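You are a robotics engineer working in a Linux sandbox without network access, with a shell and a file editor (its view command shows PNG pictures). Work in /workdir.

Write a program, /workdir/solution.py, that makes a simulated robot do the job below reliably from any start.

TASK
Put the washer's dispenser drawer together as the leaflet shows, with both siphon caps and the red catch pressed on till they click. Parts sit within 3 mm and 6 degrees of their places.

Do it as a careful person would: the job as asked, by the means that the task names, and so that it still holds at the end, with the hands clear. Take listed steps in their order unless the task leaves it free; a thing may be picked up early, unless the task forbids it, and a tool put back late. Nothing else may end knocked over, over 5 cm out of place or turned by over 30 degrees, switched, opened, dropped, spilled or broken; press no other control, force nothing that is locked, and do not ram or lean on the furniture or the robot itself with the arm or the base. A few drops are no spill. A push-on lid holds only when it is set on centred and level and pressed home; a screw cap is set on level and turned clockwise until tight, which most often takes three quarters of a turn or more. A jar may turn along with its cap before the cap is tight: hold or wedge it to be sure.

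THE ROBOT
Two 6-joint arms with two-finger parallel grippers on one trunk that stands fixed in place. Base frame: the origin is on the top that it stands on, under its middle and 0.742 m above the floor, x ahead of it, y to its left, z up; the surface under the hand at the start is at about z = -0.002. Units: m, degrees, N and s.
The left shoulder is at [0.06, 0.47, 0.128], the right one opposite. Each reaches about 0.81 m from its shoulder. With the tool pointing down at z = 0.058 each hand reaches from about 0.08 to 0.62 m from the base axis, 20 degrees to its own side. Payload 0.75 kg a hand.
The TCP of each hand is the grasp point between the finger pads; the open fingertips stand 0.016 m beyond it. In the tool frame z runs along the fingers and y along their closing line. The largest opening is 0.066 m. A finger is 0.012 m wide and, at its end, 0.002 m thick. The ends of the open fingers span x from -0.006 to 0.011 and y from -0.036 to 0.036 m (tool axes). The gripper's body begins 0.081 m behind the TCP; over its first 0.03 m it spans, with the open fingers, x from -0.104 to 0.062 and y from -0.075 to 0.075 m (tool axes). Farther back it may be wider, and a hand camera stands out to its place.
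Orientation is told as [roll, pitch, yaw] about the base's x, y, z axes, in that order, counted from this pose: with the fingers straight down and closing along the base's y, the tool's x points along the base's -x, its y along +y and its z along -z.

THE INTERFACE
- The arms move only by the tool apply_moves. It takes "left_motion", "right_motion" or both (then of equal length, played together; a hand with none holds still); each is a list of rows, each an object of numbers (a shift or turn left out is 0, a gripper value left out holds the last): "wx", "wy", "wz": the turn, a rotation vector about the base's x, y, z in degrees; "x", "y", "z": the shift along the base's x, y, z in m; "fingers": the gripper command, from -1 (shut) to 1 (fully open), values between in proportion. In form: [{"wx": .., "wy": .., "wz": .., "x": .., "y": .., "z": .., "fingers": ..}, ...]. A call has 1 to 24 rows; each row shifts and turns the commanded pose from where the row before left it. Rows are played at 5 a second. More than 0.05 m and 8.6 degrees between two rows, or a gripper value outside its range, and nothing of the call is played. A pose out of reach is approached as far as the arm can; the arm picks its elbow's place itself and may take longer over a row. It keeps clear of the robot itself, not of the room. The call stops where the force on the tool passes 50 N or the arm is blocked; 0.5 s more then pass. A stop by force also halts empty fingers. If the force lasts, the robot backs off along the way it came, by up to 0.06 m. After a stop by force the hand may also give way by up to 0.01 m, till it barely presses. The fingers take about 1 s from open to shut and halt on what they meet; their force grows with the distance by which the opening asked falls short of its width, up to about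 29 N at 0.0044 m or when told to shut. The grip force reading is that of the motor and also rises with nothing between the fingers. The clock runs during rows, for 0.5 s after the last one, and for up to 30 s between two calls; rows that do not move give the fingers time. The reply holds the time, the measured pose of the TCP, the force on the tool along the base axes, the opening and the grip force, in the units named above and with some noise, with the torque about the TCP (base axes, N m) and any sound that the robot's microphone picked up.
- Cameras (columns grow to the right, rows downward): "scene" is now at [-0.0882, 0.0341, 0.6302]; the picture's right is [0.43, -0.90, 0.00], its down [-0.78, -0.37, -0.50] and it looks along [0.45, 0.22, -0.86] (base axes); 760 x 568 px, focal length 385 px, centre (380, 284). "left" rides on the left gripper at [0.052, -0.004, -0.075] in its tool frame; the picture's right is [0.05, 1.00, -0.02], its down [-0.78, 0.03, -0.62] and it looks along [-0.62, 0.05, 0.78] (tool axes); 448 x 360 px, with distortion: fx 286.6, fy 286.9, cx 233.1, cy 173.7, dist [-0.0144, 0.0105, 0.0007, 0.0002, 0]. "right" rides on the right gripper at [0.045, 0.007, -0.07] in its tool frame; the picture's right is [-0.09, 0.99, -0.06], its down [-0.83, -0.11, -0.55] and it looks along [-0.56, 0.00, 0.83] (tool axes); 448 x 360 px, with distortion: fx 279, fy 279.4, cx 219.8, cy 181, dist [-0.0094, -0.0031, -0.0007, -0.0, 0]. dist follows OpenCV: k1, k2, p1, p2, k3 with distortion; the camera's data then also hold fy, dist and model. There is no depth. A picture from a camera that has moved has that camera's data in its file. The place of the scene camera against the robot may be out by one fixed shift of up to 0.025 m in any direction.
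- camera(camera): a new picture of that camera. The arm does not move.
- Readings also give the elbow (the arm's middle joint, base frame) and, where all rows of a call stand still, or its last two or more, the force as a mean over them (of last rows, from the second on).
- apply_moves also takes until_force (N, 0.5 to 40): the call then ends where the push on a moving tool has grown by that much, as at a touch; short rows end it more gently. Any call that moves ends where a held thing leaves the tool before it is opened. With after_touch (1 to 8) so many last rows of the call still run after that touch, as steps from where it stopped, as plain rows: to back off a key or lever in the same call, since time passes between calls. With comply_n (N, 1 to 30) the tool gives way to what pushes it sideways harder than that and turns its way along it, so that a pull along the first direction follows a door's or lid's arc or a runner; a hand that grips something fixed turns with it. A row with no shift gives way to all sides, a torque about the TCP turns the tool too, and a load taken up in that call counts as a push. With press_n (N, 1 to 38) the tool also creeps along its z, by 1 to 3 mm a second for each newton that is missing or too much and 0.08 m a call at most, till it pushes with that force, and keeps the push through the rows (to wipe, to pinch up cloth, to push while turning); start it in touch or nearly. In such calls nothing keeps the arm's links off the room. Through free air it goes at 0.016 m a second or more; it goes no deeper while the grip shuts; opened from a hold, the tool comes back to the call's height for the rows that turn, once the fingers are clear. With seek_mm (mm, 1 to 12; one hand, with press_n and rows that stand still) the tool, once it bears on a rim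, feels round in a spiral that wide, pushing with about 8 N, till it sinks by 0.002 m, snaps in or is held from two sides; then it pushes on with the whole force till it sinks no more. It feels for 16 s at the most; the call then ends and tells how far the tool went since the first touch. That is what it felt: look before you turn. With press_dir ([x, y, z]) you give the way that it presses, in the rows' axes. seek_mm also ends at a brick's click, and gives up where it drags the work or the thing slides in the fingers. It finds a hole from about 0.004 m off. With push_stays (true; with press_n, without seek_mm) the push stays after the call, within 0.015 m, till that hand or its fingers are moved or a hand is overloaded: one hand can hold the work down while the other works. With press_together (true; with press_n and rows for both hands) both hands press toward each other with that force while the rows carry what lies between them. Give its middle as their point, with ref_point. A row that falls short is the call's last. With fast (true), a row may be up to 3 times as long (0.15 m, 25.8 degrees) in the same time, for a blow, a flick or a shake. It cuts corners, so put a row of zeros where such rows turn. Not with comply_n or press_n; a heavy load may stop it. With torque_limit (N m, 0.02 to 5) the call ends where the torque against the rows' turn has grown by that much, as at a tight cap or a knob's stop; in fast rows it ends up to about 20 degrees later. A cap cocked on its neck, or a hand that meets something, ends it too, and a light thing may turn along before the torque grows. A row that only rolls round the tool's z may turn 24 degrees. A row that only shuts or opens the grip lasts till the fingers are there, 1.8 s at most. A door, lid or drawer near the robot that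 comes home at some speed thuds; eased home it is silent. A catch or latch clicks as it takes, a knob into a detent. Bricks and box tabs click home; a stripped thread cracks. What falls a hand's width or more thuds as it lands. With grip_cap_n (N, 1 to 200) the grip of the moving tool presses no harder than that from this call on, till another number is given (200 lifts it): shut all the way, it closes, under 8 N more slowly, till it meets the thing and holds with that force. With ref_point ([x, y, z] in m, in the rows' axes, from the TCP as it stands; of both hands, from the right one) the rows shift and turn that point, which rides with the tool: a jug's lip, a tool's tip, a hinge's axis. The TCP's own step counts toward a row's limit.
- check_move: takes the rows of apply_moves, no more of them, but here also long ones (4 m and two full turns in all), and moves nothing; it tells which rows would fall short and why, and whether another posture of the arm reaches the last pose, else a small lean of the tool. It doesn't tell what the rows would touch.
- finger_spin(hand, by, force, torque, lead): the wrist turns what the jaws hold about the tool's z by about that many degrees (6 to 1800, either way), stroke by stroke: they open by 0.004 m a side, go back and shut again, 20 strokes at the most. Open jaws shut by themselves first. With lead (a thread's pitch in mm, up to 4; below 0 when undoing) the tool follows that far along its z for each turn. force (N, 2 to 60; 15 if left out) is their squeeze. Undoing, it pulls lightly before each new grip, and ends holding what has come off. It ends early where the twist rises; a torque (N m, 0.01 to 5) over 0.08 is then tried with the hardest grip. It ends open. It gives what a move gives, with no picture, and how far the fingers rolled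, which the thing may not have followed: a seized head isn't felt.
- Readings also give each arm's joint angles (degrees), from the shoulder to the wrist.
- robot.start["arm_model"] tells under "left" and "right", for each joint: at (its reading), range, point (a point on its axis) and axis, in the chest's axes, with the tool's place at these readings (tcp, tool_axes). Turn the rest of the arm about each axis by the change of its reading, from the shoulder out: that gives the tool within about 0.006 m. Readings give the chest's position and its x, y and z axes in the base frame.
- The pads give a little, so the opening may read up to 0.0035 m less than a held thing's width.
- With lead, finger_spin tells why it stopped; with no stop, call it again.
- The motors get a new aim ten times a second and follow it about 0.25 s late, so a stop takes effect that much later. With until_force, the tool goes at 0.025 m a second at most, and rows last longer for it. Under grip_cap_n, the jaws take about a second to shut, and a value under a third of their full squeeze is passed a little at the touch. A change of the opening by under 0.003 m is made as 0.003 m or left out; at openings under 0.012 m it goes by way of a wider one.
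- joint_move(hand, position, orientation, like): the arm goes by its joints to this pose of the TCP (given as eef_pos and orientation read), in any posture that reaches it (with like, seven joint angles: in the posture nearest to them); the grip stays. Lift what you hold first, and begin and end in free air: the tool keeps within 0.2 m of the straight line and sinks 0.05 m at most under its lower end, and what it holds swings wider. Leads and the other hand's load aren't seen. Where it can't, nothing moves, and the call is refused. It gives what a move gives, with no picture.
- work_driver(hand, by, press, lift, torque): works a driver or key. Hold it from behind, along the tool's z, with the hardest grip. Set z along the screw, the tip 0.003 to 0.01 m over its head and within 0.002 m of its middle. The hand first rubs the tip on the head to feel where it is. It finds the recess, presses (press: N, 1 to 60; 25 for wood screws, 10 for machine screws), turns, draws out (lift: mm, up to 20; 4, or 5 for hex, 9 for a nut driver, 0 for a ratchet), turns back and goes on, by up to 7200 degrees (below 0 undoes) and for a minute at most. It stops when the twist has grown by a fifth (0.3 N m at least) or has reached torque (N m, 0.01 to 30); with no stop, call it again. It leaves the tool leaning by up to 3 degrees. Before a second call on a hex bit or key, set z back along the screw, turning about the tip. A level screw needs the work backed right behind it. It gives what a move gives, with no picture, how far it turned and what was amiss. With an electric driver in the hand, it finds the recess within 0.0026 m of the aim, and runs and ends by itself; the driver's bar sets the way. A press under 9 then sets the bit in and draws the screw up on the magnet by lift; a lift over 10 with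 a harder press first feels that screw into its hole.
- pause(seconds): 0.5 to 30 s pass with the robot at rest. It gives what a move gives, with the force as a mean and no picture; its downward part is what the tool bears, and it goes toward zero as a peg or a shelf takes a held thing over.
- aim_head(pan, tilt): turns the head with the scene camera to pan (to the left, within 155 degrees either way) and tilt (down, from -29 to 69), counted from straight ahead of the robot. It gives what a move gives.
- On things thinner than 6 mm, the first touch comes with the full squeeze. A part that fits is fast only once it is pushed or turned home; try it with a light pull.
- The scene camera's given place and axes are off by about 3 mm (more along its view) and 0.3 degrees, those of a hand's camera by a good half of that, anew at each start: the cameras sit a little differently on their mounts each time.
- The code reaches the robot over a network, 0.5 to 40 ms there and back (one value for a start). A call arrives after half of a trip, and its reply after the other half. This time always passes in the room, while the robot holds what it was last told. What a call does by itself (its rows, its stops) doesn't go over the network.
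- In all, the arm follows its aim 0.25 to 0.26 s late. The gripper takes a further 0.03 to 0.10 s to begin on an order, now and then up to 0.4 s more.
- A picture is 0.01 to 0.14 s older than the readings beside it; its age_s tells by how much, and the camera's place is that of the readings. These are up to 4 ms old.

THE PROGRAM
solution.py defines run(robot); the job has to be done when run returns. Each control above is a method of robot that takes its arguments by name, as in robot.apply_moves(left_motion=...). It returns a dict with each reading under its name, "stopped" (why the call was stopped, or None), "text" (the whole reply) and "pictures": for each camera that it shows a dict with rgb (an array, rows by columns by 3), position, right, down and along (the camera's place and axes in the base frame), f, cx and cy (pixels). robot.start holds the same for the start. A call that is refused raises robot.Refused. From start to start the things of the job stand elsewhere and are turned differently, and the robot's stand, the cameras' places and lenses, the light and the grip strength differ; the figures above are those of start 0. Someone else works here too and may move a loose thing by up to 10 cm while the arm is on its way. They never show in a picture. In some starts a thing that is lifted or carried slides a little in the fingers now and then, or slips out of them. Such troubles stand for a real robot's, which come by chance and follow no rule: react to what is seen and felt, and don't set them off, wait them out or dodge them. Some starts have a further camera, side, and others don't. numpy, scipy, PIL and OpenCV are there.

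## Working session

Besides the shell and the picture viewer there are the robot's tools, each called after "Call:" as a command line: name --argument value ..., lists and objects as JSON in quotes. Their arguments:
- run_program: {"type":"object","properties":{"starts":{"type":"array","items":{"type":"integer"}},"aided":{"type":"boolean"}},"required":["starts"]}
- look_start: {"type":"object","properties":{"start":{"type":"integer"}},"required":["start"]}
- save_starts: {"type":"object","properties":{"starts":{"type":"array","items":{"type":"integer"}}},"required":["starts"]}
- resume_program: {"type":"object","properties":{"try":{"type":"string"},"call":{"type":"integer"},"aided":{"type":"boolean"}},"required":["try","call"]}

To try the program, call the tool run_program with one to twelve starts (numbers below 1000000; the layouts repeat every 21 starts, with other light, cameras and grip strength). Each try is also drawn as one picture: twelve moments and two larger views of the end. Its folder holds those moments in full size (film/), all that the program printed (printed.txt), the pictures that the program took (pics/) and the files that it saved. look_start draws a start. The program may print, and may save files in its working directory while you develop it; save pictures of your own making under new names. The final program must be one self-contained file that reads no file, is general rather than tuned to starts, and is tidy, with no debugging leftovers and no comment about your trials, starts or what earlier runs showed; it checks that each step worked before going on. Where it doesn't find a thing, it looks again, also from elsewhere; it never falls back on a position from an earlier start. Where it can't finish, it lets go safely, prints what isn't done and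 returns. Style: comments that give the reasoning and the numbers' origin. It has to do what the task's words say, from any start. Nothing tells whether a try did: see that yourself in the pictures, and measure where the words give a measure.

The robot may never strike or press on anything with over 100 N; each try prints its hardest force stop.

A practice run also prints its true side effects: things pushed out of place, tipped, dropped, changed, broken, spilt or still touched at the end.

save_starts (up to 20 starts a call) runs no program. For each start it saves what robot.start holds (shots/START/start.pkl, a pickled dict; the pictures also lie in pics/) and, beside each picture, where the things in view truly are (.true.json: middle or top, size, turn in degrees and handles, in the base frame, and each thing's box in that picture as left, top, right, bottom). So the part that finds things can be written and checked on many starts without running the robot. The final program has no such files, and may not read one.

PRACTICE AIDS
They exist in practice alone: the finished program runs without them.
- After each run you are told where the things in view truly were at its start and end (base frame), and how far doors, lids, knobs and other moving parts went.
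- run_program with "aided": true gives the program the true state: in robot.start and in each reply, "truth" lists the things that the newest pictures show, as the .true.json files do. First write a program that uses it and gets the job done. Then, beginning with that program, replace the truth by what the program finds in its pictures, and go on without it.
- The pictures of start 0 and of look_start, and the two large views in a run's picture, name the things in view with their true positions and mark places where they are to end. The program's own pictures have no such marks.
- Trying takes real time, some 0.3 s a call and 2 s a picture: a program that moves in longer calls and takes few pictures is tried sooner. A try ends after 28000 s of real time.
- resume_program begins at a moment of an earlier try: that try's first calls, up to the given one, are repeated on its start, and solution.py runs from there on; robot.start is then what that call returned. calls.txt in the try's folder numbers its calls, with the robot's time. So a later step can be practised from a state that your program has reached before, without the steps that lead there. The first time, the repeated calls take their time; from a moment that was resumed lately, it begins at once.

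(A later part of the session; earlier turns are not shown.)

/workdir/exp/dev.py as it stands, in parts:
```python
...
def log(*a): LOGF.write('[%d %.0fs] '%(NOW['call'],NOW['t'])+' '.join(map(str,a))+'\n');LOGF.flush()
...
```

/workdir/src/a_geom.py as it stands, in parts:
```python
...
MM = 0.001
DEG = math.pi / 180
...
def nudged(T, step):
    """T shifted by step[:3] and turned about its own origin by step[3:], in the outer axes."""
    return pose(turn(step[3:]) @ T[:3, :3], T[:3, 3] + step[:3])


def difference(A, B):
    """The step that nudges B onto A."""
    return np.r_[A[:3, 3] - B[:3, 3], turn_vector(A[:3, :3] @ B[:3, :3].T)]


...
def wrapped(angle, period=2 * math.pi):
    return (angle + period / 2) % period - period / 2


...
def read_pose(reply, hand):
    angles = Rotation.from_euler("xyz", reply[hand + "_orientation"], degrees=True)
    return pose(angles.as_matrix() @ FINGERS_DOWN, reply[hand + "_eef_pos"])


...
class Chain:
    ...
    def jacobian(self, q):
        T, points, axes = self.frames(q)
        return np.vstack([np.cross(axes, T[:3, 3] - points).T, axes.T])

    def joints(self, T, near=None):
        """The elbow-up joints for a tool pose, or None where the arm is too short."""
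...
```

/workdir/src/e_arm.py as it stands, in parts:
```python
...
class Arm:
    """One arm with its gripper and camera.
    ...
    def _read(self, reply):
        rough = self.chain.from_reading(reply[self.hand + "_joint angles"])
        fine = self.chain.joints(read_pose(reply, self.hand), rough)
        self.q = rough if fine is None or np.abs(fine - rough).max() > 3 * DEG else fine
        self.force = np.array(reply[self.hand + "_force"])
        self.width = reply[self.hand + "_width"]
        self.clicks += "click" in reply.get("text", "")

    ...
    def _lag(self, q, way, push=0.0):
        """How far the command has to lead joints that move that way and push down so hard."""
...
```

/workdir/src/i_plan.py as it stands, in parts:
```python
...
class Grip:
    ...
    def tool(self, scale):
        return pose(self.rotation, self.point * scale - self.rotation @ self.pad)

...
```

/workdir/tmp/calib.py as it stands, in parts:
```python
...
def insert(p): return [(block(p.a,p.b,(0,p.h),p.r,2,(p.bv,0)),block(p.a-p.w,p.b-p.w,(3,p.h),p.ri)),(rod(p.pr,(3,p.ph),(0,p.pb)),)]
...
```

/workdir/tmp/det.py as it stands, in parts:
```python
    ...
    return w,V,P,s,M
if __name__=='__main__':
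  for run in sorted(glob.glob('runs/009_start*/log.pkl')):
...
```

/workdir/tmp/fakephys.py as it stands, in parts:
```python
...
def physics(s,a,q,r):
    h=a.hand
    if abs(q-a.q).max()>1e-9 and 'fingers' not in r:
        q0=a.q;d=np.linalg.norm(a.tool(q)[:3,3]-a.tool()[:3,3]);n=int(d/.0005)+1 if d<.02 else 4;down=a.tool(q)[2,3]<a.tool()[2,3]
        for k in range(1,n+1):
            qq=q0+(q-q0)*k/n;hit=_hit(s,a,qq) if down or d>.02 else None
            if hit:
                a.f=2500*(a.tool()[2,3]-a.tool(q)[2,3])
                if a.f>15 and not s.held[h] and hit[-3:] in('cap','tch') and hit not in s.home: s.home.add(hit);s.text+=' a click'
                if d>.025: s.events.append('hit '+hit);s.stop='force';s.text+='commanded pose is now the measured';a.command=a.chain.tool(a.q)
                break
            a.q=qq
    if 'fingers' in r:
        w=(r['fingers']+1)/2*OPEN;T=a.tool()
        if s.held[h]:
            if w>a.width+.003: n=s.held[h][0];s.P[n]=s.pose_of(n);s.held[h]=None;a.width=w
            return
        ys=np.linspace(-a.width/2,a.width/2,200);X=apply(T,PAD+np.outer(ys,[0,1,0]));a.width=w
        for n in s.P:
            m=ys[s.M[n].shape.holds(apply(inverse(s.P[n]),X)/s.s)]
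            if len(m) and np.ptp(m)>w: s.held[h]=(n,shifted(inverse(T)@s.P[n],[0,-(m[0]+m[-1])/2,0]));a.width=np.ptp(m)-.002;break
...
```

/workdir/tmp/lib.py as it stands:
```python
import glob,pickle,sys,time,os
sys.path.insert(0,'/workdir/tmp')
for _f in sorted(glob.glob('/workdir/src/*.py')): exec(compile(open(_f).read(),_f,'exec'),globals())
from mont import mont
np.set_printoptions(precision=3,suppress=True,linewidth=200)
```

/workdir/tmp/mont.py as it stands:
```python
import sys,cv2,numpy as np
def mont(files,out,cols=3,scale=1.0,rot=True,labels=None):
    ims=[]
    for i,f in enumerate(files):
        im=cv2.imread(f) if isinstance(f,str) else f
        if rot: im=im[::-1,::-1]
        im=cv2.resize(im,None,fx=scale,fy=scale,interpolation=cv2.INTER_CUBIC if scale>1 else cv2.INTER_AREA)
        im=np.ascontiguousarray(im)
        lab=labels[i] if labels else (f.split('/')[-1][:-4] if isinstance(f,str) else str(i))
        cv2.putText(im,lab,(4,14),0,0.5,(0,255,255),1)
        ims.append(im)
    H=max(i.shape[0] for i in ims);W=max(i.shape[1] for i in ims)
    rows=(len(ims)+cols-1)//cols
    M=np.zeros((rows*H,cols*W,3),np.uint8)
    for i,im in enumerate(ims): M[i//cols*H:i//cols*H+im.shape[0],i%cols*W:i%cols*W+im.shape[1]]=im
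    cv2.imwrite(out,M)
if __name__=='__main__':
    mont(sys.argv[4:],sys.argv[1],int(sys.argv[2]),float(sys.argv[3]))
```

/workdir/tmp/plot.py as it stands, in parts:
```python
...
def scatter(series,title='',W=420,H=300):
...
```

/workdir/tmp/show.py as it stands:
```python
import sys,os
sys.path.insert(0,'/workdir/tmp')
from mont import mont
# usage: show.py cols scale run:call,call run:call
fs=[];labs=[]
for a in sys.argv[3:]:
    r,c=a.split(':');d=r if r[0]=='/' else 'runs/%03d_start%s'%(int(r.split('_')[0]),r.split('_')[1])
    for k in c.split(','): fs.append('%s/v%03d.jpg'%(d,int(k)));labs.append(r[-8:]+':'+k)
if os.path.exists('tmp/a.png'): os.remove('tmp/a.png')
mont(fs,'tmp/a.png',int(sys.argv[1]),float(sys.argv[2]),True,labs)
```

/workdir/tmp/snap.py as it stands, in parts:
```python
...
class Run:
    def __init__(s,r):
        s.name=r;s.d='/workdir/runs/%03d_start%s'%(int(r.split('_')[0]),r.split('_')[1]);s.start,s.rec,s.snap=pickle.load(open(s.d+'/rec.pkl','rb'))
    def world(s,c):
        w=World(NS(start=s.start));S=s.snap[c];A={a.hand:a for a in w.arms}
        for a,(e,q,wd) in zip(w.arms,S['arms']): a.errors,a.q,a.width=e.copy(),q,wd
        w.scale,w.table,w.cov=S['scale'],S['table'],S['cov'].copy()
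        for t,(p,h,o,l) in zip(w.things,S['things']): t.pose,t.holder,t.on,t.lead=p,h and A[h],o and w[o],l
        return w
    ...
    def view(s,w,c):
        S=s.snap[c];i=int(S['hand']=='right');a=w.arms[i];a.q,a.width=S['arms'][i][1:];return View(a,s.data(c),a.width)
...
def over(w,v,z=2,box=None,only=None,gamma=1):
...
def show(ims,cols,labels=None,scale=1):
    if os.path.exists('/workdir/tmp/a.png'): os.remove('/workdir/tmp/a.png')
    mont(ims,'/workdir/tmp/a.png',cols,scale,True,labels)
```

```bash
cd /workdir && cat > tmp/lg.sh <<'EOF'
#!/bin/bash
# lg.sh run_start from_call to_call
d=$(printf "/workdir/runs/%03d_start%s" ${1%_*} ${1#*_}); [ "$1" = dry ] && d=/tmp/dry
awk -v a=$2 -v b=$3 '{n=substr($1,2)+0} n>=a && n<=b' $d/log.txt | sed 's/ hand([^F]*F/ F/; s/ [0-9]*s\]  */] /; s/-0\.0/0/g; s/ w [0-9.]*$//' | cut -c1-${4:-150}
EOF
chmod +x tmp/lg.sh; tmp/lg.sh 10_0 395 435 | grep -v "look" | awk 'NR<12 || NR%3==0'; echo; sed -n '424,461p' runs/010_start0/log.txt | cut -c1-150| awk 'NR<20 || NR>30'; tmp/lg.sh 10_0 481 499
```

```text
[395] PICK bleach insert left lean 0 at (352.2 331.0 20.7) lead 0.0 s 1.008 table -2.5 expect
[396] (0.2 2.2 -46.8)(-0.7 0.1 -0.2) F (4.6 -2.3 -1.0)
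[397] (0.2 2.3 -46.8)(-0.7 0.1 -0.2) F (5.0 -2.0 -0.6)
[399] (0.0 0.5 -26.4)(-0.5 0.0 0.2) F (1.4 0.0 2.9)
[401] (-0.2 1.5 0)(-0.4 0.1 -0.4) F (0.7 -0.3 2.6)
[402] (-0.1 0.7 0.4)(-0.2 0.1 -0.4) F (-0.1 -1.4 -0.6)
[403] (0.4 -0.1 0.1)(-0.1 0 -0.1) F (-0.3 -0.2 -0.4)
[404] in hand (0.4 0 0.1)(0.0 0 0.0) F (0.1 0.2 -5.0)
[405] LOWER bleach insert to (168.6 269.1 0.3)
[406] (0.1 -1.8 82.9)(-0.2 -0.2 0) F (3.0 -4.6 0.4)
[407] (-0.1 -0.6 54.3)(-0.4 -0.2 0) F (-0.4 -1.2 3.1)
[409] (-0.2 -1.6 38.1)(-0.4 0 -0.2) F (1.6 0.0 3.0)
[413] (0.2 -1.0 35.8)(-0.2 0 0.0) F (0.8 -0.8 -4.2)
[416] (0.0 -0.8 35.8)(-0.2 0 -0.2) F (2.6 -3.2 0.9)
[419] (1.0 -0.4 35.9)(-0.1 0 -0.4) F (1.1 -1.3 -3.9)
[422] (-0.8 0.6 28.3)(0.1 -0.1 0.2) F (1.6 -0.1 2.2)
[425] (-0.5 0.7 19.6)(0.1 -0.1 0.1) F (0.3 -0.3 2.5)
[428] (-0.3 0.4 10.4)(0.1 0 0.1) F (0.8 -1.0 2.5)
[431] (-0.1 0.5 2.1)(0.2 0 0.1) F (-0.2 0.1 6.4)
[434] INSPECT softener insert 0.0

[436 672s]   look l drawer 0.82/219/1 sI 0.88/662/0 block 0.59/46/18 
[436 672s] PICK softener insert left lean 0 at (348.7 166.8 20.5) lead 0.0 s 1.008 table -2.5 expect w 52.8
[438 680s]      (1.5 -0.0 -43.4)(-0.5 0.5 -0.4) F (2.5 -3.1 -0.7) w 60.9
[439 681s]      (2.2 -0.0 -43.3)(-0.5 0.7 -0.6) F (2.2 -3.7 -1.8) w 65.8
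[440 681s]   look l sI 0.96/637/1 sC 0.77/99/1 bC 0.64/74/1 
[441 683s]      (0.8 2.0 -26.7)(-0.2 0.5 0.1) F (1.0 -0.5 2.9) w 65.8
[442 684s]      (-1.2 -1.3 -25.7)(-0.3 0.3 -0.5) F (-5.0 4.1 -0.8) w 65.8
[443 685s]      (1.2 0.0 -24.7)(-0.3 0.2 -0.4) F (-4.6 5.0 -0.5) w 65.8
[444 685s]   look l sI 0.95/704/0 sC 0.73/90/1 bC 0.84/56/1 
[445 687s]      (0.6 -0.6 -1.5)(0.1 0.3 0.2) F (0.1 -0.4 2.9) w 65.8
[446 688s]      (0.3 -0.3 -1.2)(0.0 0.2 0.2) F (0.4 0.7 3.0) w 65.8
[447 689s]      (0.8 -0.1 -1.1)(0.1 0.3 0.1) F (0.0 -0.2 3.0) w 65.8
[448 690s]      (0.7 0.5 0.7)(0.2 -0.1 0.0) F (-0.5 1.3 2.3) w 51.8
[449 692s]      in hand (0.7 -0.0 0.7)(-0.0 -0.1 -0.0) F (0.2 -0.5 -4.8) w 51.8
[450 692s]   look l sI 0.91/657/0 sC 0.73/96/1 bC 0.66/78/1 
[450 692s] LOWER softener insert to (199.5 204.0 0.3)
[452 701s]      (-1.8 -1.3 86.6)(-0.8 0.3 -0.1) hand(0.2 -0.1 0.6)(0.1 -0.2 0.0) F (0.3 -0.8 3.1) w 51.8
[453 702s]      (0.4 1.0 71.8)(-0.2 -0.0 0.3) hand(0.2 -0.1 0.6)(0.1 -0.2 0.0) F (0.2 -0.1 3.6) w 51.8
[454 702s]   look l sI 0.63/456/6 drawer 0.82/173/1 fascia 0.84/241/1 block 0.84/271/1 
[466 715s]      (-0.2 -0.1 44.5)(0.1 0.2 0.2) hand(2.1 1.0 -3.3)(1.3 -4.7 1.7) F (0.0 0.6 6.5) w 51.8
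[467 716s]      (-0.6 -0.4 40.9)(0.3 0.2 0.1) hand(2.1 1.0 -3.3)(1.3 -4.7 1.7) F (-0.3 0.8 4.9) w 51.8
[468 717s]      (-0.5 0.1 38.4)(0.4 0.2 0.2) hand(2.1 1.0 -3.3)(1.3 -4.7 1.7) F (0.3 1.4 5.4) w 51.8
[469 718s]      (-0.7 0.2 35.4)(0.1 0.2 0.2) hand(2.1 1.0 -3.3)(1.3 -4.7 1.7) F (0.5 0.7 6.0) w 51.8
[470 719s]      (-0.7 0.5 32.5)(0.2 0.2 0.2) hand(2.1 1.0 -3.3)(1.3 -4.7 1.7) F (0.0 0.2 6.1) w 51.8
[471 720s]      (-0.7 -0.1 30.5)(0.1 0.2 0.0) hand(2.1 1.0 -3.3)(1.3 -4.7 1.7) F (-1.1 0.7 5.5) w 51.8
[472 722s]      (-0.8 -2.0 35.0)(-0.4 0.2 -0.1) hand(2.1 1.0 -3.3)(1.3 -4.7 1.7) F (-0.3 -0.1 -5.4) w 51.8
[473 723s]      (-1.3 0.2 35.1)(0.1 0.2 -0.1) hand(2.1 1.0 -3.3)(1.3 -4.7 1.7) F (0.5 -0.6 2.5) w 51.8
[481] look l sC 0.89/228/0 bC 0.88/250/1 
[481] PICK bleach cap left lean 90 at (203.9 501.4 8.7) lead 3.0 s 1.008 table -2.5 expect
[482] (-7.5 -11.7 -50.3)(-2.3 -0.6 8.8) F (4.7 1.0 1.3)
[483] (-7.6 -11.6 -50.3)(-2.3 -0.5 8.6) F (3.1 0.0 1.3)
[484] look l bC 0.90/257/2 
[485] (-6.7 -12.1 -29.4)(-1.7 -0.3 7.8) F (0.4 0.3 2.8)
[486] (-6.7 -13.0 -28.1)(-1.6 -0.2 7.3) F (5.7 1.0 -0.1)
[487] (-5.4 -11.8 -27.8)(-1.4 -0.2 6.4) F (5.1 1.1 -0.9)
[488] (-4.2 -11.3 -27.6)(-1.1 0.1 5.8) F (5.5 0.9 -0.9)
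[489] (-2.8 -10.1 -26.7)(-0.7 0.0 4.6) F (2.6 0.4 0.5)
[490] (-1.8 -9.6 -27.1)(-0.7 0.3 4.1) F (4.6 0.9 -1.7)
[491] (-0.3 -8.3 -25.4)(-0.8 0.3 3.7) F (5.3 0.3 0.9)
[492] (-0.6 -6.2 -24.5)(-0.5 0.2 2.9) F (2.3 0.1 1.2)
[493] look l bC 0.86/330/1 
[494] TEXT None ["left hand out of reach, approached as far as the arm can: row 2 (row 2: the arm would meet the robot's body; short by 0.01 m and 2.0
[494] (3.3 -7.2 -15.9)(-2.6 2.3 5.5) F (-3.3 -0.5 0.7)
[495] (-1.2 -10.7 -21.3)(-1.3 0.6 5.3) F (4.0 -0.1 0.0)
[496] (1.8 -9.9 -19.7)(-1.9 2.3 4.8) F (1.8 0.2 3.1)
[497] (1.9 -10.0 -19.7)(-1.9 2.3 4.8) F (0.4 -0.9 1.9)
[498] (1.9 -10.0 -19.7)(-1.9 2.3 4.8) F (0.4 0.6 2.8)
[499] (-22.2 -28.6 -99.5)(-2.9 -0.8 13.0) F (-0.1 0.6 -4.4)
[499] lose bleach cap
[499] TROUBLE the grip on the bleach cap missed
[499] STEP bleach cap 
```

```bash
cd /workdir && python - <<'EOF'
import sys;sys.path.insert(0,'/workdir/tmp')
from snap import *
R=Run('10_0')
for c in (290,291,292,293):
    e=R.rec[c-1];print(c,[[round(v*(1e3 if len(k)==1 else 1),1) for k,v in r.items()] for r in e[1]['left_motion']],e[2]['left_eef_pos'],e[2]['left_joint angles'])
print(R.rec[291][2]['text'])
import collections
print(collections.Counter(l.split(':')[0] if not l.startswith('heard') else l for e in R.rec if e[0]=='move' for l in e[2]['text'].split('\n')))
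EOF
```

```text
290 [[0.8, 0.2, 1.9, -0.1, -0.3, 0.1], [-4.0, -6.2, -6.6, 0.1, 0.1, -0.1], [-3.8, -5.8, -4.8, -0.0, 0.1, -0.1], [-3.8, -5.8, -4.8, -0.0, 0.1, -0.1], [0.0, 0.0, 0.0, 0.0, 0.0, 0.0]] [0.1509, -0.0501, 0.0179] [65.9, 31.6, 0.0, 104.3, 83.7, 40.5, -121.6]
291 [[0.9, 1.1, 2.3, -0.1, -0.0, -0.0], [2.0, -0.2, -2.9, 0.2, -0.1, 0.1], [0.0, 0.0, 0.0, 0.0, 0.0, 0.0]] [0.1535, -0.0504, 0.0168] [65.7, 31.8, 0.0, 104.1, 83.6, 40.5, -121.6]
292 [[-1.8, -0.1, 11.3, -0.9, -0.2, -0.1], [-1.6, 0.1, 2.3, -0.3, -0.0, -0.1], [0.0, 0.0, 0.0, 0.0, 0.0, 0.0]] [0.153, -0.051, 0.0209] [65.8, 31.3, 0.0, 104.3, 84.0, 40.4, -121.9]
293 [[-1.0], [-1.0]] [0.1522, -0.0508, 0.0218] [65.9, 31.1, 0.0, 104.4, 84.0, 40.3, -121.6]
t: 517.3
left_eef_pos: [0.153, -0.051, 0.0209]
left_orientation: [2.0, -53.8, -121.4]
left_force: [2.9, -6.9, -5.1]
left_wrist_torque: [0.02, -0.04, -0.04]
left_width: 0.0444
left_grasp_force: 0.0
left_joint angles: [65.8, 31.3, 0.0, 104.3, 84.0, 40.4, -121.9]
left_elbow: [0.145, 0.2809, 0.3529]
right_eef_pos: [0.2752, -0.4716, 0.2484]
right_orientation: [0.5, 1.6, 1.0]
right_force: [3.4, 0.5, 2.4]
right_wrist_torque: [0.0, 0.14, 0.0]
right_width: 0.0367
right_grasp_force: 0.0
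right_joint angles: [-0.7, -26.0, 0.0, 111.3, 0.4, 96.3, -1.8]
right_elbow: [-0.0179, -0.469, 0.424]
left joints allow a turn about the tool's z of: [50.0, -290.0]
chest position: [0.0, -0.0002, 0.128]
chest axes: [[1.0, 0.0, 0.0], [0.0, 1.0, 0.0], [0.0, 0.0, 1.0]]
head pan, tilt: [25.4, 59.8]
Counter({'t': 535, 'left_eef_pos': 535, 'left_orientation': 535, 'left_force': 535, 'left_wrist_torque': 535, 'left_width': 535, 'left_grasp_force': 535, 'left_joint angles': 535, 'left_elbow': 535, 'right_eef_pos': 535, 'right_orientation': 535, 'right_force': 535, 'right_wrist_torque': 535, 'right_width': 535, 'right_grasp_force': 535, 'right_joint angles': 535, 'right_elbow': 535, 'chest position': 535, 'chest axes': 535, 'head pan, tilt': 535, "left joints allow a turn about the tool's z of": 398, "right joints allow a turn about the tool's z of": 137, 'left_mean force': 60, 'right_mean force': 60, 'left hand out of reach, approached as far as the arm can': 37, 'heard: thud': 3, 'heard: snap': 1})
```

```bash
cd /workdir && grep "look" runs/010_start0/log.txt | awk '{n=substr($1,2)+0} (n>=450&&n<=474)||(n>=639&&n<=690)' | cut -c1-140; python tmp/show.py 3 0.55 10_0:450,454,474,$(grep "look" runs/010_start0/log.txt | awk '{n=substr($1,2)+0} (n>=645&&n<=690){printf "%s,",n}' | cut -d, -f2,3,5)
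```

```text
[450 692s]   look l sI 0.91/657/0 sC 0.73/96/1 bC 0.66/78/1 
[454 702s]   look l sI 0.63/456/6 drawer 0.82/173/1 fascia 0.84/241/1 block 0.84/271/1 
[457 705s]   look l sI 0.62/448/0 drawer 0.80/176/0 fascia 0.84/306/2 block 0.82/254/1 
[474 723s]   look l drawer 0.71/153/6 fascia 0.82/214/0 block 0.79/247/1 MISSED ['softener insert']
[639 992s]   look r fascia 0.88/457/6 block 0.84/396/1 
[642 995s]   look r fascia 0.86/545/3 block 0.80/437/2 
[644 997s]   look r fascia 0.83/603/3 block 0.77/482/1 
[650 1004s]   look r fascia 0.71/398/1 block 0.78/544/1 
[655 1017s]   look r fascia 0.59/275/8 drawer 0.66/279/2 bI 0.82/170/0 block 0.84/113/1 
[658 1020s]   look r fascia 0.62/278/2 drawer 0.69/319/1 bI 0.85/154/0 block 0.82/108/0 
[677 1040s]   look r fascia 0.59/266/2 drawer 0.71/315/2 bI 0.88/127/0 block 0.81/110/4 
[690 1053s]   look r drawer 0.69/328/0 bI 0.87/131/0 block 0.80/103/0 MISSED ['fascia']
```

View /workdir/tmp/a.png

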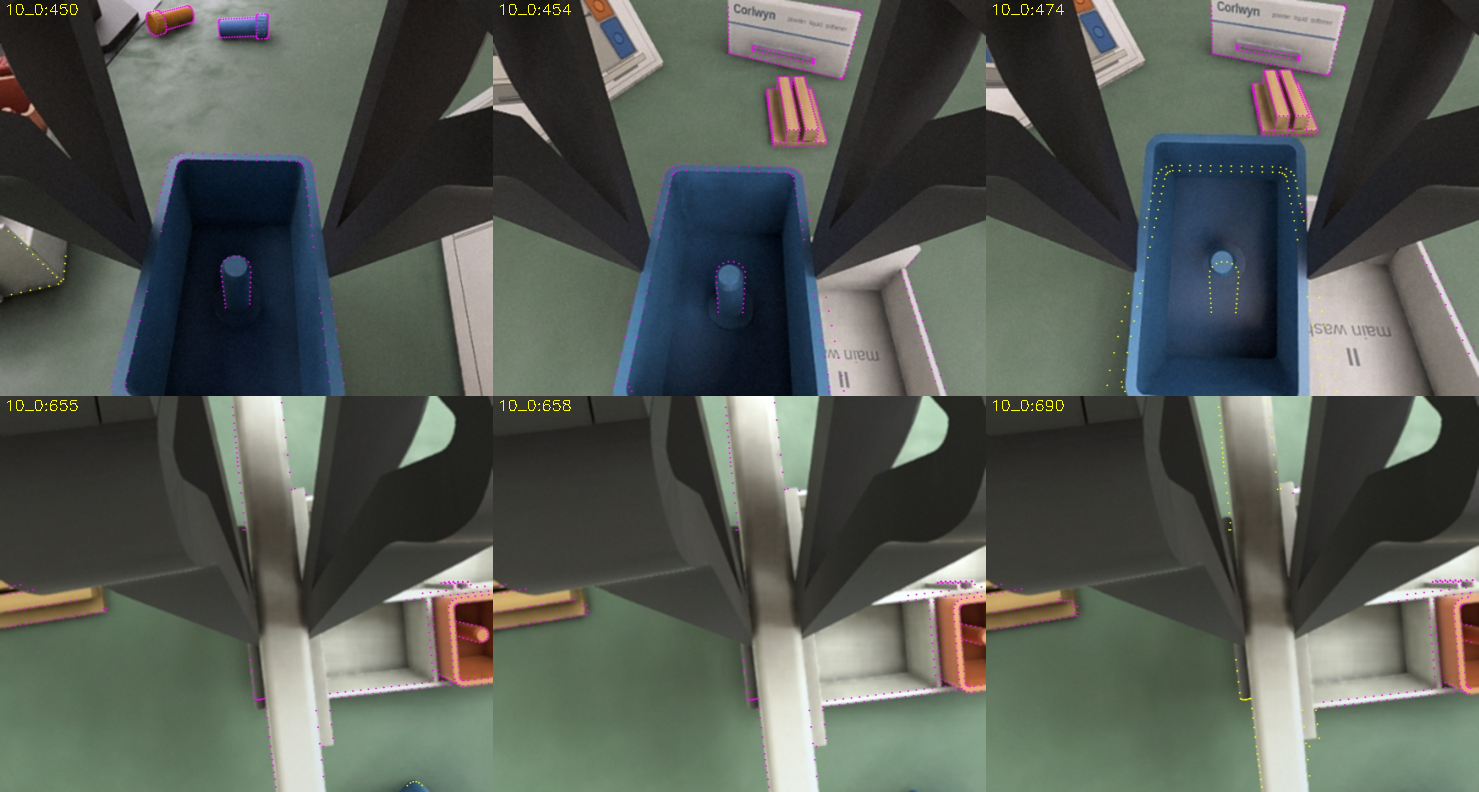

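```bash
cd /workdir && python - <<'EOF'
import sys;sys.path.insert(0,'/workdir/tmp')
from snap import *
R=Run('10_0');ims=[]
for c,k in((639,642),(642,644),(644,644),(650,650),(655,650)):
    w=R.world(k);v=R.view(w,c);ims.append(over(w,v,2.2,'fascia',['fascia'],1))
ims=[ims[0]]+[np.hstack([np.pad(i,((0,800-len(i)),(0,4),(0,0))) for i in ims[:0:-1]])]
show([np.hstack([np.pad(i,((0,800-len(i)),(0,4),(0,0))) for i in ims[::-1]])],1)
EOF
tmp/lg.sh 10_0 643 690 | grep -v look | awk 'NR<12||NR>18' | cut -c1-70 | paste - - 
```

```text
[643] (0.3 0 -25.5)(0.0 0.1 0.1) F (9.0 7.3 -1.2)	[645] (1.4 0.6 0.5)(0.2 0.0 0) F (7.1 6.2 -1.6)
[646] (0.4 0.6 0.3)(0 0 -0.3) F (-3.5 -4.5 -0.3)	[647] (0.5 0.7 -1.2)(0.0 -0.1 0.1) F (-5.5 -4.4 -0.8)
[648] (0.2 0.5 -1.4)(0 -0.1 0.2) F (-3.0 -3.0 0.4)	[649] in hand (0.2 0.0 -1.4)(0.0 -0.1 0.0) F (-0.1 1.5 -5.3)
[650] LOWER fascia to (204.8 132.3 2.5)	[653] (0.2 1.3 86.4)(0.4 -0.5 -0.1) F (-1.3 -12.4 -3.9)
[654] (-1.5 -0.4 70.4)(-0.2 0 0.0) F (-1.2 0.8 1.2)	[656] (-1.8 -1.5 48.2)(-0.4 0.3 0) F (0.0 9.5 -1.4)
[657] (0.1 0.2 56.8)(0.5 -0.2 -0.1) F (0.5 8.2 -3.3)	[666] (-0.1 -0.4 56.8)(-0.1 0 -0.2) F (0.2 10.7 -1.0)
[667] (-0.2 -0.9 50.3)(-0.1 -0.1 -0.2) F (0.5 9.0 0.6)	[668] (-0.6 -1.1 46.2)(-0.3 -0.1 0.5) F (1.1 9.3 2.1)
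[669] (0.2 0.2 45.8)(0.0 0.0 0) F (-0.6 -12.7 -3.9)	[670] (0.7 0.0 46.4)(0.0 -0.1 -0.1) F (0.7 10.4 0.2)
[671] (1.0 2.6 54.7)(0.4 -0.1 0.2) F (-0.5 -2.2 -4.4)	[672] (1.1 -1.0 49.1)(-0.1 -0.4 0.1) F (0.8 15.2 -1.3)
[673] (-0.1 1.5 49.4)(0.2 0 0.1) F (-0.9 -13.1 -3.9)	[674] (-0.3 -2.4 47.2)(-0.6 0.1 0) F (1.7 16.1 -0.7)
[675] (1.0 1.1 52.9)(0.3 -0.3 0) F (0.5 -0.6 -5.4)	[676] (0 0.1 49.4)(0.0 -0.1 0) F (-0.1 9.2 -0.2)
[678] (-0.9 -0.6 47.4)(0 0.0 0.2) F (0.8 -13.0 -2.8)	[679] (-0.6 -0.5 47.5)(-0.1 0.1 -0.1) F (-1.4 -13.0 -3.7)
[680] (0.1 -0.8 49.9)(-0.1 0.0 -0.3) F (-0.2 -0.3 -5.5)	[681] (-0.3 -0.2 47.6)(0 0.1 -0.1) F (1.5 16.5 -1.5)
[682] (1.1 0.7 52.2)(0.2 -0.3 0.1) F (0.8 12.1 -2.0)	[683] (0.2 0.6 51.9)(0.2 -0.1 0) F (0.4 4.2 5.8)
[684] (0.7 0.3 51.6)(0.1 -0.3 0) F (-0.1 -8.9 3.4)	[685] (1.9 0.3 50.8)(0.3 -0.3 -0.2) F (0.5 9.1 6.6)
[686] (4.1 0 49.3)(0.6 -0.5 -0.3) F (1.1 10.1 8.7)	[687] (4.4 -0.1 49.1)(0.6 -0.6 -0.5) F (-0.1 -3.5 6.5)
[688] (0.1 1.5 55.0)(0.4 0.1 0) F (-0.2 -1.1 -5.1)	[689] (1.0 -0.6 53.3)(-0.1 -0.3 0.0) F (1.4 14.9 -0.1)
[690] lose fascia	[690] TROUBLE the fascia isn't where it was
[690] STEP fascia 	
```

View /workdir/tmp/a.png

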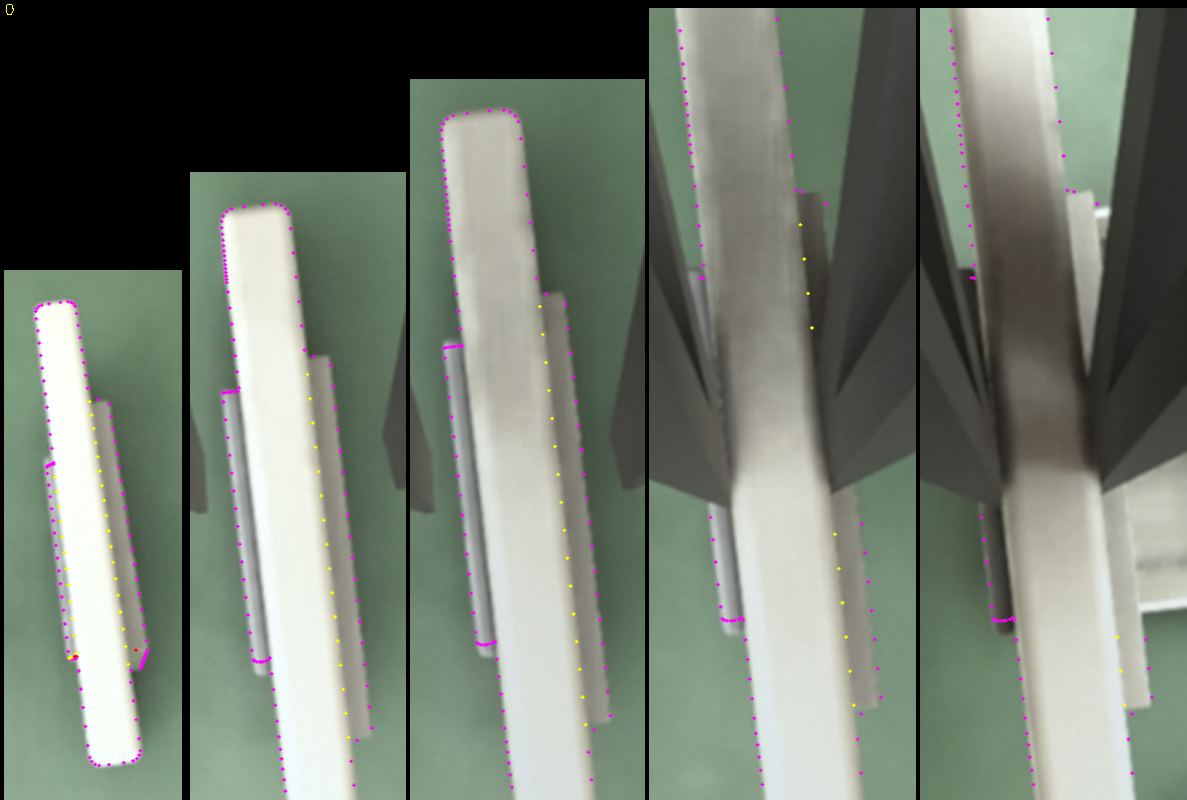

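```bash
cd /workdir && cat tmp/plot.py; cat > tmp/servo.py <<'EOF'
from snap import *
from plot import *
def moves(R):
    A={h:Arm(NS(start=R.start),h) for h in('left','right')};out=[]
    for c,e in enumerate(R.rec):
        if e[0]!='move': continue
        h=[k[:-7] for k in e[1] if k.endswith('_motion')][0];a=A[h];q0=a.q;C=[a.chain.joints(a.command,a.q)]
        for r in e[1][h+'_motion']:
            a.command=nudged(a.command,[r.get(k,0) for k in('x','y','z','wx','wy','wz')]*np.repeat([1,DEG],3));C.append(a.chain.joints(a.command,a.q))
        a._read(e[2])
        if 'commanded pose is now' in e[2]['text']: a.command=read_pose(e[2],h);continue
        if 'out of reach' in e[2]['text'] or 'fingers' in e[1][h+'_motion'][0] or C[-1] is None: continue
        out.append(NS(c=c+1,h=h,a=a,q0=q0,q=a.q,qc=a.q+wrapped(C[-1]-a.q),C=C,F=a.force,M=np.array(e[2][h+'_wrist_torque'])))
    return out
if __name__=='__main__':
  for r in sys.argv[1:]:
    M=moves(Run(r))
    for h in('left','right'):
        m=[x for x in M if x.h==h and abs(x.F[2])<6.5];D=np.array([x.q-x.q0 for x in m])/DEG;L=np.array([x.qc-x.q-x.a._lag(x.q,np.zeros(6)) for x in m])/DEG;B=np.array([x.a._lag(x.q,np.ones(6))-x.a._lag(x.q,np.zeros(6)) for x in m])/DEG
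        small=np.abs(D).max(1)<6;print(r,h,len(m),small.sum())
        for j in range(6):
            o=[]
            for sg in(1,-1):
                k=small&(D[:,j]*sg>.12);e=(L[:,j]-sg*B[:,j])[k];o.append('%+d n%3d band %.2f res %.2f sd %.2f'%(sg,k.sum(),B[k,j].mean(),np.median(e),1.48*np.median(abs(e-np.median(e)))))
            print('   ',j,' | '.join(o))
EOF
python tmp/servo.py 10_0 10_7
```

```text
import cv2,numpy as np
def scatter(series,title='',W=420,H=300):
    im=np.full((H,W,3),255,np.uint8)
    X=np.concatenate([np.ravel(s[0]) for s in series]);Y=np.concatenate([np.ravel(s[1]) for s in series])
    x0,x1,y0,y1=X.min(),X.max()+1e-9,Y.min(),Y.max()+1e-9
    f=lambda x,y:(int(40+(x-x0)/(x1-x0)*(W-50)),int(H-20-(y-y0)/(y1-y0)*(H-40)))
    if y0<0<y1: cv2.line(im,f(x0,0),f(x1,0),(200,200,200))
    if x0<0<x1: cv2.line(im,f(0,y0),f(0,y1),(200,200,200))
    for s,c in zip(series,[(0,0,220),(220,0,0),(0,150,0),(0,140,255),(200,0,200),(0,0,0),(150,150,0)]):
        P=[f(x,y) for x,y in zip(np.ravel(s[0]),np.ravel(s[1]))]
        for p in P: cv2.circle(im,p,2,c,-1)
        if len(s)>2: cv2.polylines(im,[np.int32(P)],False,c)
    for t,p in((title,(45,12)),('%.3g'%y1,(0,24)),('%.3g'%y0,(0,H-22)),('%.3g'%x0,(35,H-4)),('%.3g'%x1,(W-45,H-4))): cv2.putText(im,t,p,0,.4,(0,0,0))
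    return im
10_0 left 279 145
    0 +1 n 40 band 0.17 res 4.13 sd 7.01 | -1 n 41 band 0.17 res -0.10 sd 0.47
    1 +1 n 66 band 0.53 res -0.32 sd 0.25 | -1 n 37 band 0.48 res -0.30 sd 0.75
    2 +1 n 86 band 0.48 res 0.14 sd 0.32 | -1 n 15 band 0.48 res 0.21 sd 0.20
    3 +1 n 33 band 0.18 res -0.45 sd 0.96 | -1 n 42 band 0.18 res -0.23 sd 0.86
    4 +1 n 27 band 0.21 res -0.23 sd 0.37 | -1 n 89 band 0.21 res -0.19 sd 0.33
    5 +1 n 49 band 0.10 res -0.32 sd 0.47 | -1 n 57 band 0.10 res -0.36 sd 0.77
10_0 right 123 61
    0 +1 n  4 band 0.17 res 0.09 sd 0.07 | -1 n  4 band 0.17 res -0.04 sd 0.13
    1 +1 n 12 band 0.86 res -0.29 sd 0.13 | -1 n 14 band 0.86 res -0.24 sd 0.21
    2 +1 n 26 band 0.50 res -0.03 sd 0.55 | -1 n 23 band 0.51 res 0.27 sd 0.67
    3 +1 n 16 band 0.18 res 0.00 sd 0.13 | -1 n 18 band 0.18 res 0.23 sd 0.22
    4 +1 n 19 band 0.21 res -0.21 sd 0.34 | -1 n 28 band 0.21 res 0.03 sd 0.51
    5 +1 n 17 band 0.10 res -0.22 sd 0.31 | -1 n 16 band 0.10 res 0.03 sd 0.29
10_7 left 181 105
    0 +1 n 16 band 0.17 res 0.07 sd 0.18 | -1 n 18 band 0.17 res 0.08 sd 0.16
    1 +1 n 34 band 0.80 res -0.54 sd 0.29 | -1 n 20 band 0.85 res -0.46 sd 0.18
    2 +1 n 39 band 0.47 res 0.30 sd 0.36 | -1 n 33 band 0.48 res 0.70 sd 0.27
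    3 +1 n 23 band 0.18 res -0.14 sd 0.16 | -1 n 14 band 0.18 res 0.09 sd 0.17
    4 +1 n 26 band 0.21 res -0.04 sd 0.25 | -1 n 48 band 0.21 res 0.05 sd 0.18
    5 +1 n 30 band 0.10 res -0.02 sd 0.20 | -1 n 37 band 0.10 res -0.09 sd 0.20
10_7 right 38 2
    0 +1 n  0 band nan res nan sd nan | -1 n  0 band nan res nan sd nan
    1 +1 n  1 band 0.89 res -0.25 sd 0.00 | -1 n  1 band 0.89 res -0.16 sd 0.00
    2 +1 n  1 band 0.50 res -0.41 sd 0.00 | -1 n  1 band 0.50 res -0.50 sd 0.00
    3 +1 n  0 band nan res nan sd nan | -1 n  1 band 0.18 res 0.73 sd 0.00
    4 +1 n  1 band 0.21 res 0.70 sd 0.00 | -1 n  1 band 0.21 res 0.66 sd 0.00
    5 +1 n  2 band 0.10 res -0.51 sd 0.03 | -1 n  0 band nan res nan sd nan/workdir/tmp/servo.py:24: RuntimeWarning: Mean of empty slice.
  k=small&(D[:,j]*sg>.12);e=(L[:,j]-sg*B[:,j])[k];o.append('%+d n%3d band %.2f res %.2f sd %.2f'%(sg,k.sum(),B[k,j].mean(),np.median(e),1.48*np.median(abs(e-np.median(e)))))
numpy/_core/_methods.py:144: RuntimeWarning: invalid value encountered in scalar divide
  ret = ret.dtype.type(ret / rcount)
numpy/_core/fromnumeric.py:3860: RuntimeWarning: Mean of empty slice.
  return _methods._mean(a, axis=axis, dtype=dtype,
```

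```bash
cd /workdir && python - <<'EOF'
import sys;sys.path.insert(0,'/workdir/tmp')
from servo import *
for r,a,b in(('10_0',653,682),('10_7',300,322)):
  M=moves(Run(r));z=None
  for x in M:
    if a<=x.c<=b:
        if z is None: z=x.q
        tau=x.a.chain.jacobian(x.q).T@np.r_[x.F,x.M];l0=x.a._lag(x.q,np.zeros(6))
        print(x.c,' | '.join('cmd %s q %5.2f lag %5.2f tau %4.1f'%(' '.join('%5.2f'%((c[j]-z[j]-l0[j])/DEG) for c in (x.C[1],x.C[-1])),(x.q[j]-z[j])/DEG,(x.qc[j]-x.q[j]-l0[j])/DEG,tau[j]) for j in(1,2)))
EOF
```

```text
653 cmd -0.55  0.79 q  0.00 lag  0.79 tau  2.0 | cmd -0.68 -0.85 q  0.00 lag -0.85 tau  3.2
654 cmd  0.22  0.51 q -0.01 lag  0.52 tau -0.5 | cmd  0.68  3.44 q  2.90 lag  0.54 tau -0.4
656 cmd -0.95 -0.70 q -0.02 lag -0.69 tau  0.9 | cmd  3.47  6.42 q  6.75 lag -0.33 tau -1.2
657 cmd -1.01 -1.40 q -0.58 lag -0.82 tau  2.1 | cmd  6.38  5.14 q  6.37 lag -1.23 tau -0.2
659 cmd -0.17  0.48 q -0.65 lag  1.13 tau  0.3 | cmd  5.79  5.19 q  6.54 lag -1.36 tau  1.0
660 cmd -0.10  0.64 q -0.15 lag  0.79 tau  0.7 | cmd  5.79  4.98 q  5.75 lag -0.77 tau  2.2
661 cmd -0.73 -0.96 q -0.15 lag -0.81 tau  0.3 | cmd  6.03  6.44 q  6.05 lag  0.39 tau -2.0
662 cmd -0.74 -0.97 q -0.16 lag -0.82 tau  2.7 | cmd  5.35  5.05 q  5.92 lag -0.87 tau  1.3
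663 cmd -0.69 -0.89 q -0.21 lag -0.69 tau  0.9 | cmd  5.90  6.01 q  6.26 lag -0.25 tau -1.7
664 cmd -0.30 -0.27 q -0.18 lag -0.09 tau  2.6 | cmd  5.57  5.06 q  5.98 lag -0.92 tau  2.8
665 cmd -0.53 -0.65 q -0.09 lag -0.56 tau  2.6 | cmd  5.60  5.51 q  5.31 lag  0.20 tau  2.3
666 cmd -0.92 -1.32 q -0.15 lag -1.17 tau  0.8 | cmd  5.56  6.41 q  5.42 lag  0.99 tau -1.3
667 cmd -0.41 -0.46 q -0.10 lag -0.36 tau -0.2 | cmd  5.83  6.91 q  6.61 lag  0.30 tau -1.7
668 cmd -0.25 -0.24 q -0.33 lag  0.09 tau -1.1 | cmd  7.02  7.37 q  7.81 lag -0.44 tau -2.3
669 cmd  0.20  0.79 q  0.11 lag  0.69 tau  2.3 | cmd  7.14  6.28 q  7.03 lag -0.75 tau  3.6
670 cmd -0.57 -0.86 q  0.12 lag -0.97 tau -0.2 | cmd  7.44  8.25 q  6.95 lag  1.30 tau -2.0
671 cmd -0.72 -1.26 q  0.06 lag -1.31 tau  2.5 | cmd  6.28  5.68 q  5.48 lag  0.20 tau  1.8
672 cmd -0.84 -1.32 q -0.25 lag -1.08 tau  0.9 | cmd  5.93  7.22 q  7.21 lag  0.01 tau -2.2
673 cmd  0.28  0.70 q  0.08 lag  0.62 tau  2.2 | cmd  6.75  5.96 q  6.40 lag -0.43 tau  3.6
674 cmd -0.79 -1.28 q -0.04 lag -1.24 tau  0.5 | cmd  6.67  7.00 q  7.00 lag  0.00 tau -2.6
675 cmd -0.93 -1.31 q -0.11 lag -1.20 tau  3.1 | cmd  6.57  6.03 q  6.22 lag -0.19 tau  1.8
676 cmd -0.42 -0.47 q -0.09 lag -0.38 tau  0.3 | cmd  6.39  6.86 q  6.75 lag  0.10 tau -1.4
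678 cmd  0.37  0.99 q -0.05 lag  1.04 tau  1.7 | cmd  6.42  5.63 q  6.97 lag -1.34 tau  3.3
679 cmd  0.50  1.10 q  0.31 lag  0.79 tau  2.1 | cmd  6.40  5.35 q  6.26 lag -0.91 tau  3.5
680 cmd -0.44 -0.75 q  0.35 lag -1.10 tau  3.1 | cmd  5.63  5.28 q  5.76 lag -0.48 tau  1.8
681 cmd -0.54 -0.95 q  0.36 lag -1.31 tau  1.0 | cmd  5.84  6.27 q  6.15 lag  0.12 tau -2.3
682 cmd -0.61 -1.04 q  0.14 lag -1.18 tau  1.4 | cmd  5.60  5.39 q  5.83 lag -0.44 tau -1.3
300 cmd  0.07  0.49 q  0.00 lag  0.49 tau -5.5 | cmd  1.09  1.55 q  0.00 lag  1.55 tau -4.1
301 cmd  0.07  0.58 q  0.09 lag  0.49 tau -1.6 | cmd  0.22  0.06 q -0.22 lag  0.29 tau  0.6
302 cmd  0.21  0.64 q  0.06 lag  0.58 tau -5.8 | cmd  1.03  1.54 q -0.11 lag  1.65 tau -3.8
303 cmd  0.29  0.93 q -0.04 lag  0.97 tau -7.5 | cmd  1.16  1.67 q  0.05 lag  1.62 tau -4.9
304 cmd -1.11 -1.50 q -0.01 lag -1.48 tau  2.0 | cmd -0.17 -0.85 q -1.25 lag  0.40 tau  1.1
305 cmd -1.18 -1.60 q -0.25 lag -1.36 tau  0.1 | cmd  0.07  1.29 q  0.28 lag  1.01 tau -2.3
306 cmd -0.03  0.35 q  0.16 lag  0.19 tau  0.3 | cmd  0.27 -0.57 q -0.90 lag  0.33 tau  2.2
308 cmd -0.99 -1.51 q  0.09 lag -1.59 tau -0.0 | cmd  0.27  1.14 q -0.27 lag  1.41 tau -2.3
309 cmd -1.11 -1.57 q -0.21 lag -1.36 tau -0.0 | cmd  0.54  0.61 q -0.31 lag  0.93 tau -2.3
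310 cmd -0.09  0.30 q  0.02 lag  0.28 tau -1.9 | cmd  0.77  1.02 q -0.16 lag  1.18 tau -1.3
311 cmd -1.15 -1.53 q  0.05 lag -1.57 tau  1.7 | cmd  0.00 -0.31 q -0.77 lag  0.47 tau  0.9
312 cmd -1.22 -1.63 q -0.18 lag -1.45 tau  0.1 | cmd  0.43  1.15 q  0.03 lag  1.12 tau -2.2
313 cmd -0.11  0.26 q  0.12 lag  0.14 tau  0.3 | cmd  0.34 -0.12 q -0.55 lag  0.42 tau  2.3
314 cmd -1.12 -1.60 q -0.44 lag -1.17 tau  0.1 | cmd  0.59  1.05 q  0.28 lag  0.77 tau -2.5
315 cmd -0.41  0.19 q -0.05 lag  0.24 tau  0.5 | cmd  0.64 -0.02 q -0.32 lag  0.30 tau  2.3
316 cmd -0.04  0.34 q  0.00 lag  0.33 tau -1.8 | cmd  0.67  0.98 q -0.04 lag  1.02 tau -0.2
317 cmd  0.02  0.59 q  0.00 lag  0.58 tau -2.6 | cmd  0.88  1.05 q -0.06 lag  1.11 tau -0.6
318 cmd  0.02  0.84 q -0.02 lag  0.86 tau -4.6 | cmd  0.92  1.30 q  0.05 lag  1.24 tau -2.2
319 cmd -1.16 -1.51 q -0.16 lag -1.35 tau  1.6 | cmd  0.44 -0.02 q -0.25 lag  0.23 tau  0.6
321 cmd -0.14  0.29 q  0.19 lag  0.10 tau  0.4 | cmd  0.13 -0.09 q -0.65 lag  0.56 tau  1.8
322 cmd -0.95 -1.34 q  0.08 lag -1.42 tau  0.2 | cmd  0.35  0.78 q -0.53 lag  1.31 tau -2.1
```

```bash
cd /workdir && python - <<'EOF'
import sys;sys.path.insert(0,'/workdir/tmp')
from servo import *
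ims=[]
for r,h in(('10_0','left'),('10_0','right'),('10_7','left')):
    M=[x for x in moves(Run(r)) if x.h==h and not(r=='10_0' and 480<x.c<637)];D=[]
    for x in M:
        tau=x.a.chain.jacobian(x.q).T@np.r_[x.F,x.M];qi=x.q+x.a._lag(x.q,np.zeros(6))-Arm.GIVE*tau
        D.append(difference(x.a.chain.tool(qi),x.a.chain.tool(x.qc))/np.repeat([MM,DEG],3))
    D=np.array(D);n=np.arange(len(D));print(r,h,np.median(D,0),1.05*np.median(abs(np.diff(D,axis=0)),0))
    ims+=[scatter([(n,D[:,k].clip(-8,8)) for k in range(3)],r+h,700,260),scatter([(n,D[:,k].clip(-1.5,1.5)) for k in range(3,6)],r+h,700,260)]
os.remove('tmp/a.png');mont(ims,'tmp/a.png',2,1,False)
EOF
```

```text
10_0 left [ 2.202  0.294  1.316 -0.076 -0.12   0.035] [0.954 0.944 1.296 0.396 0.263 0.189]
10_0 right [ 0.933  0.015 -0.283  0.137  0.095 -0.044] [1.113 1.287 2.73  0.696 0.428 0.301]
10_7 left [ 1.828 -1.215  0.771 -0.28  -0.153 -0.09 ] [1.327 1.281 3.056 0.712 0.462 0.21 ]
```

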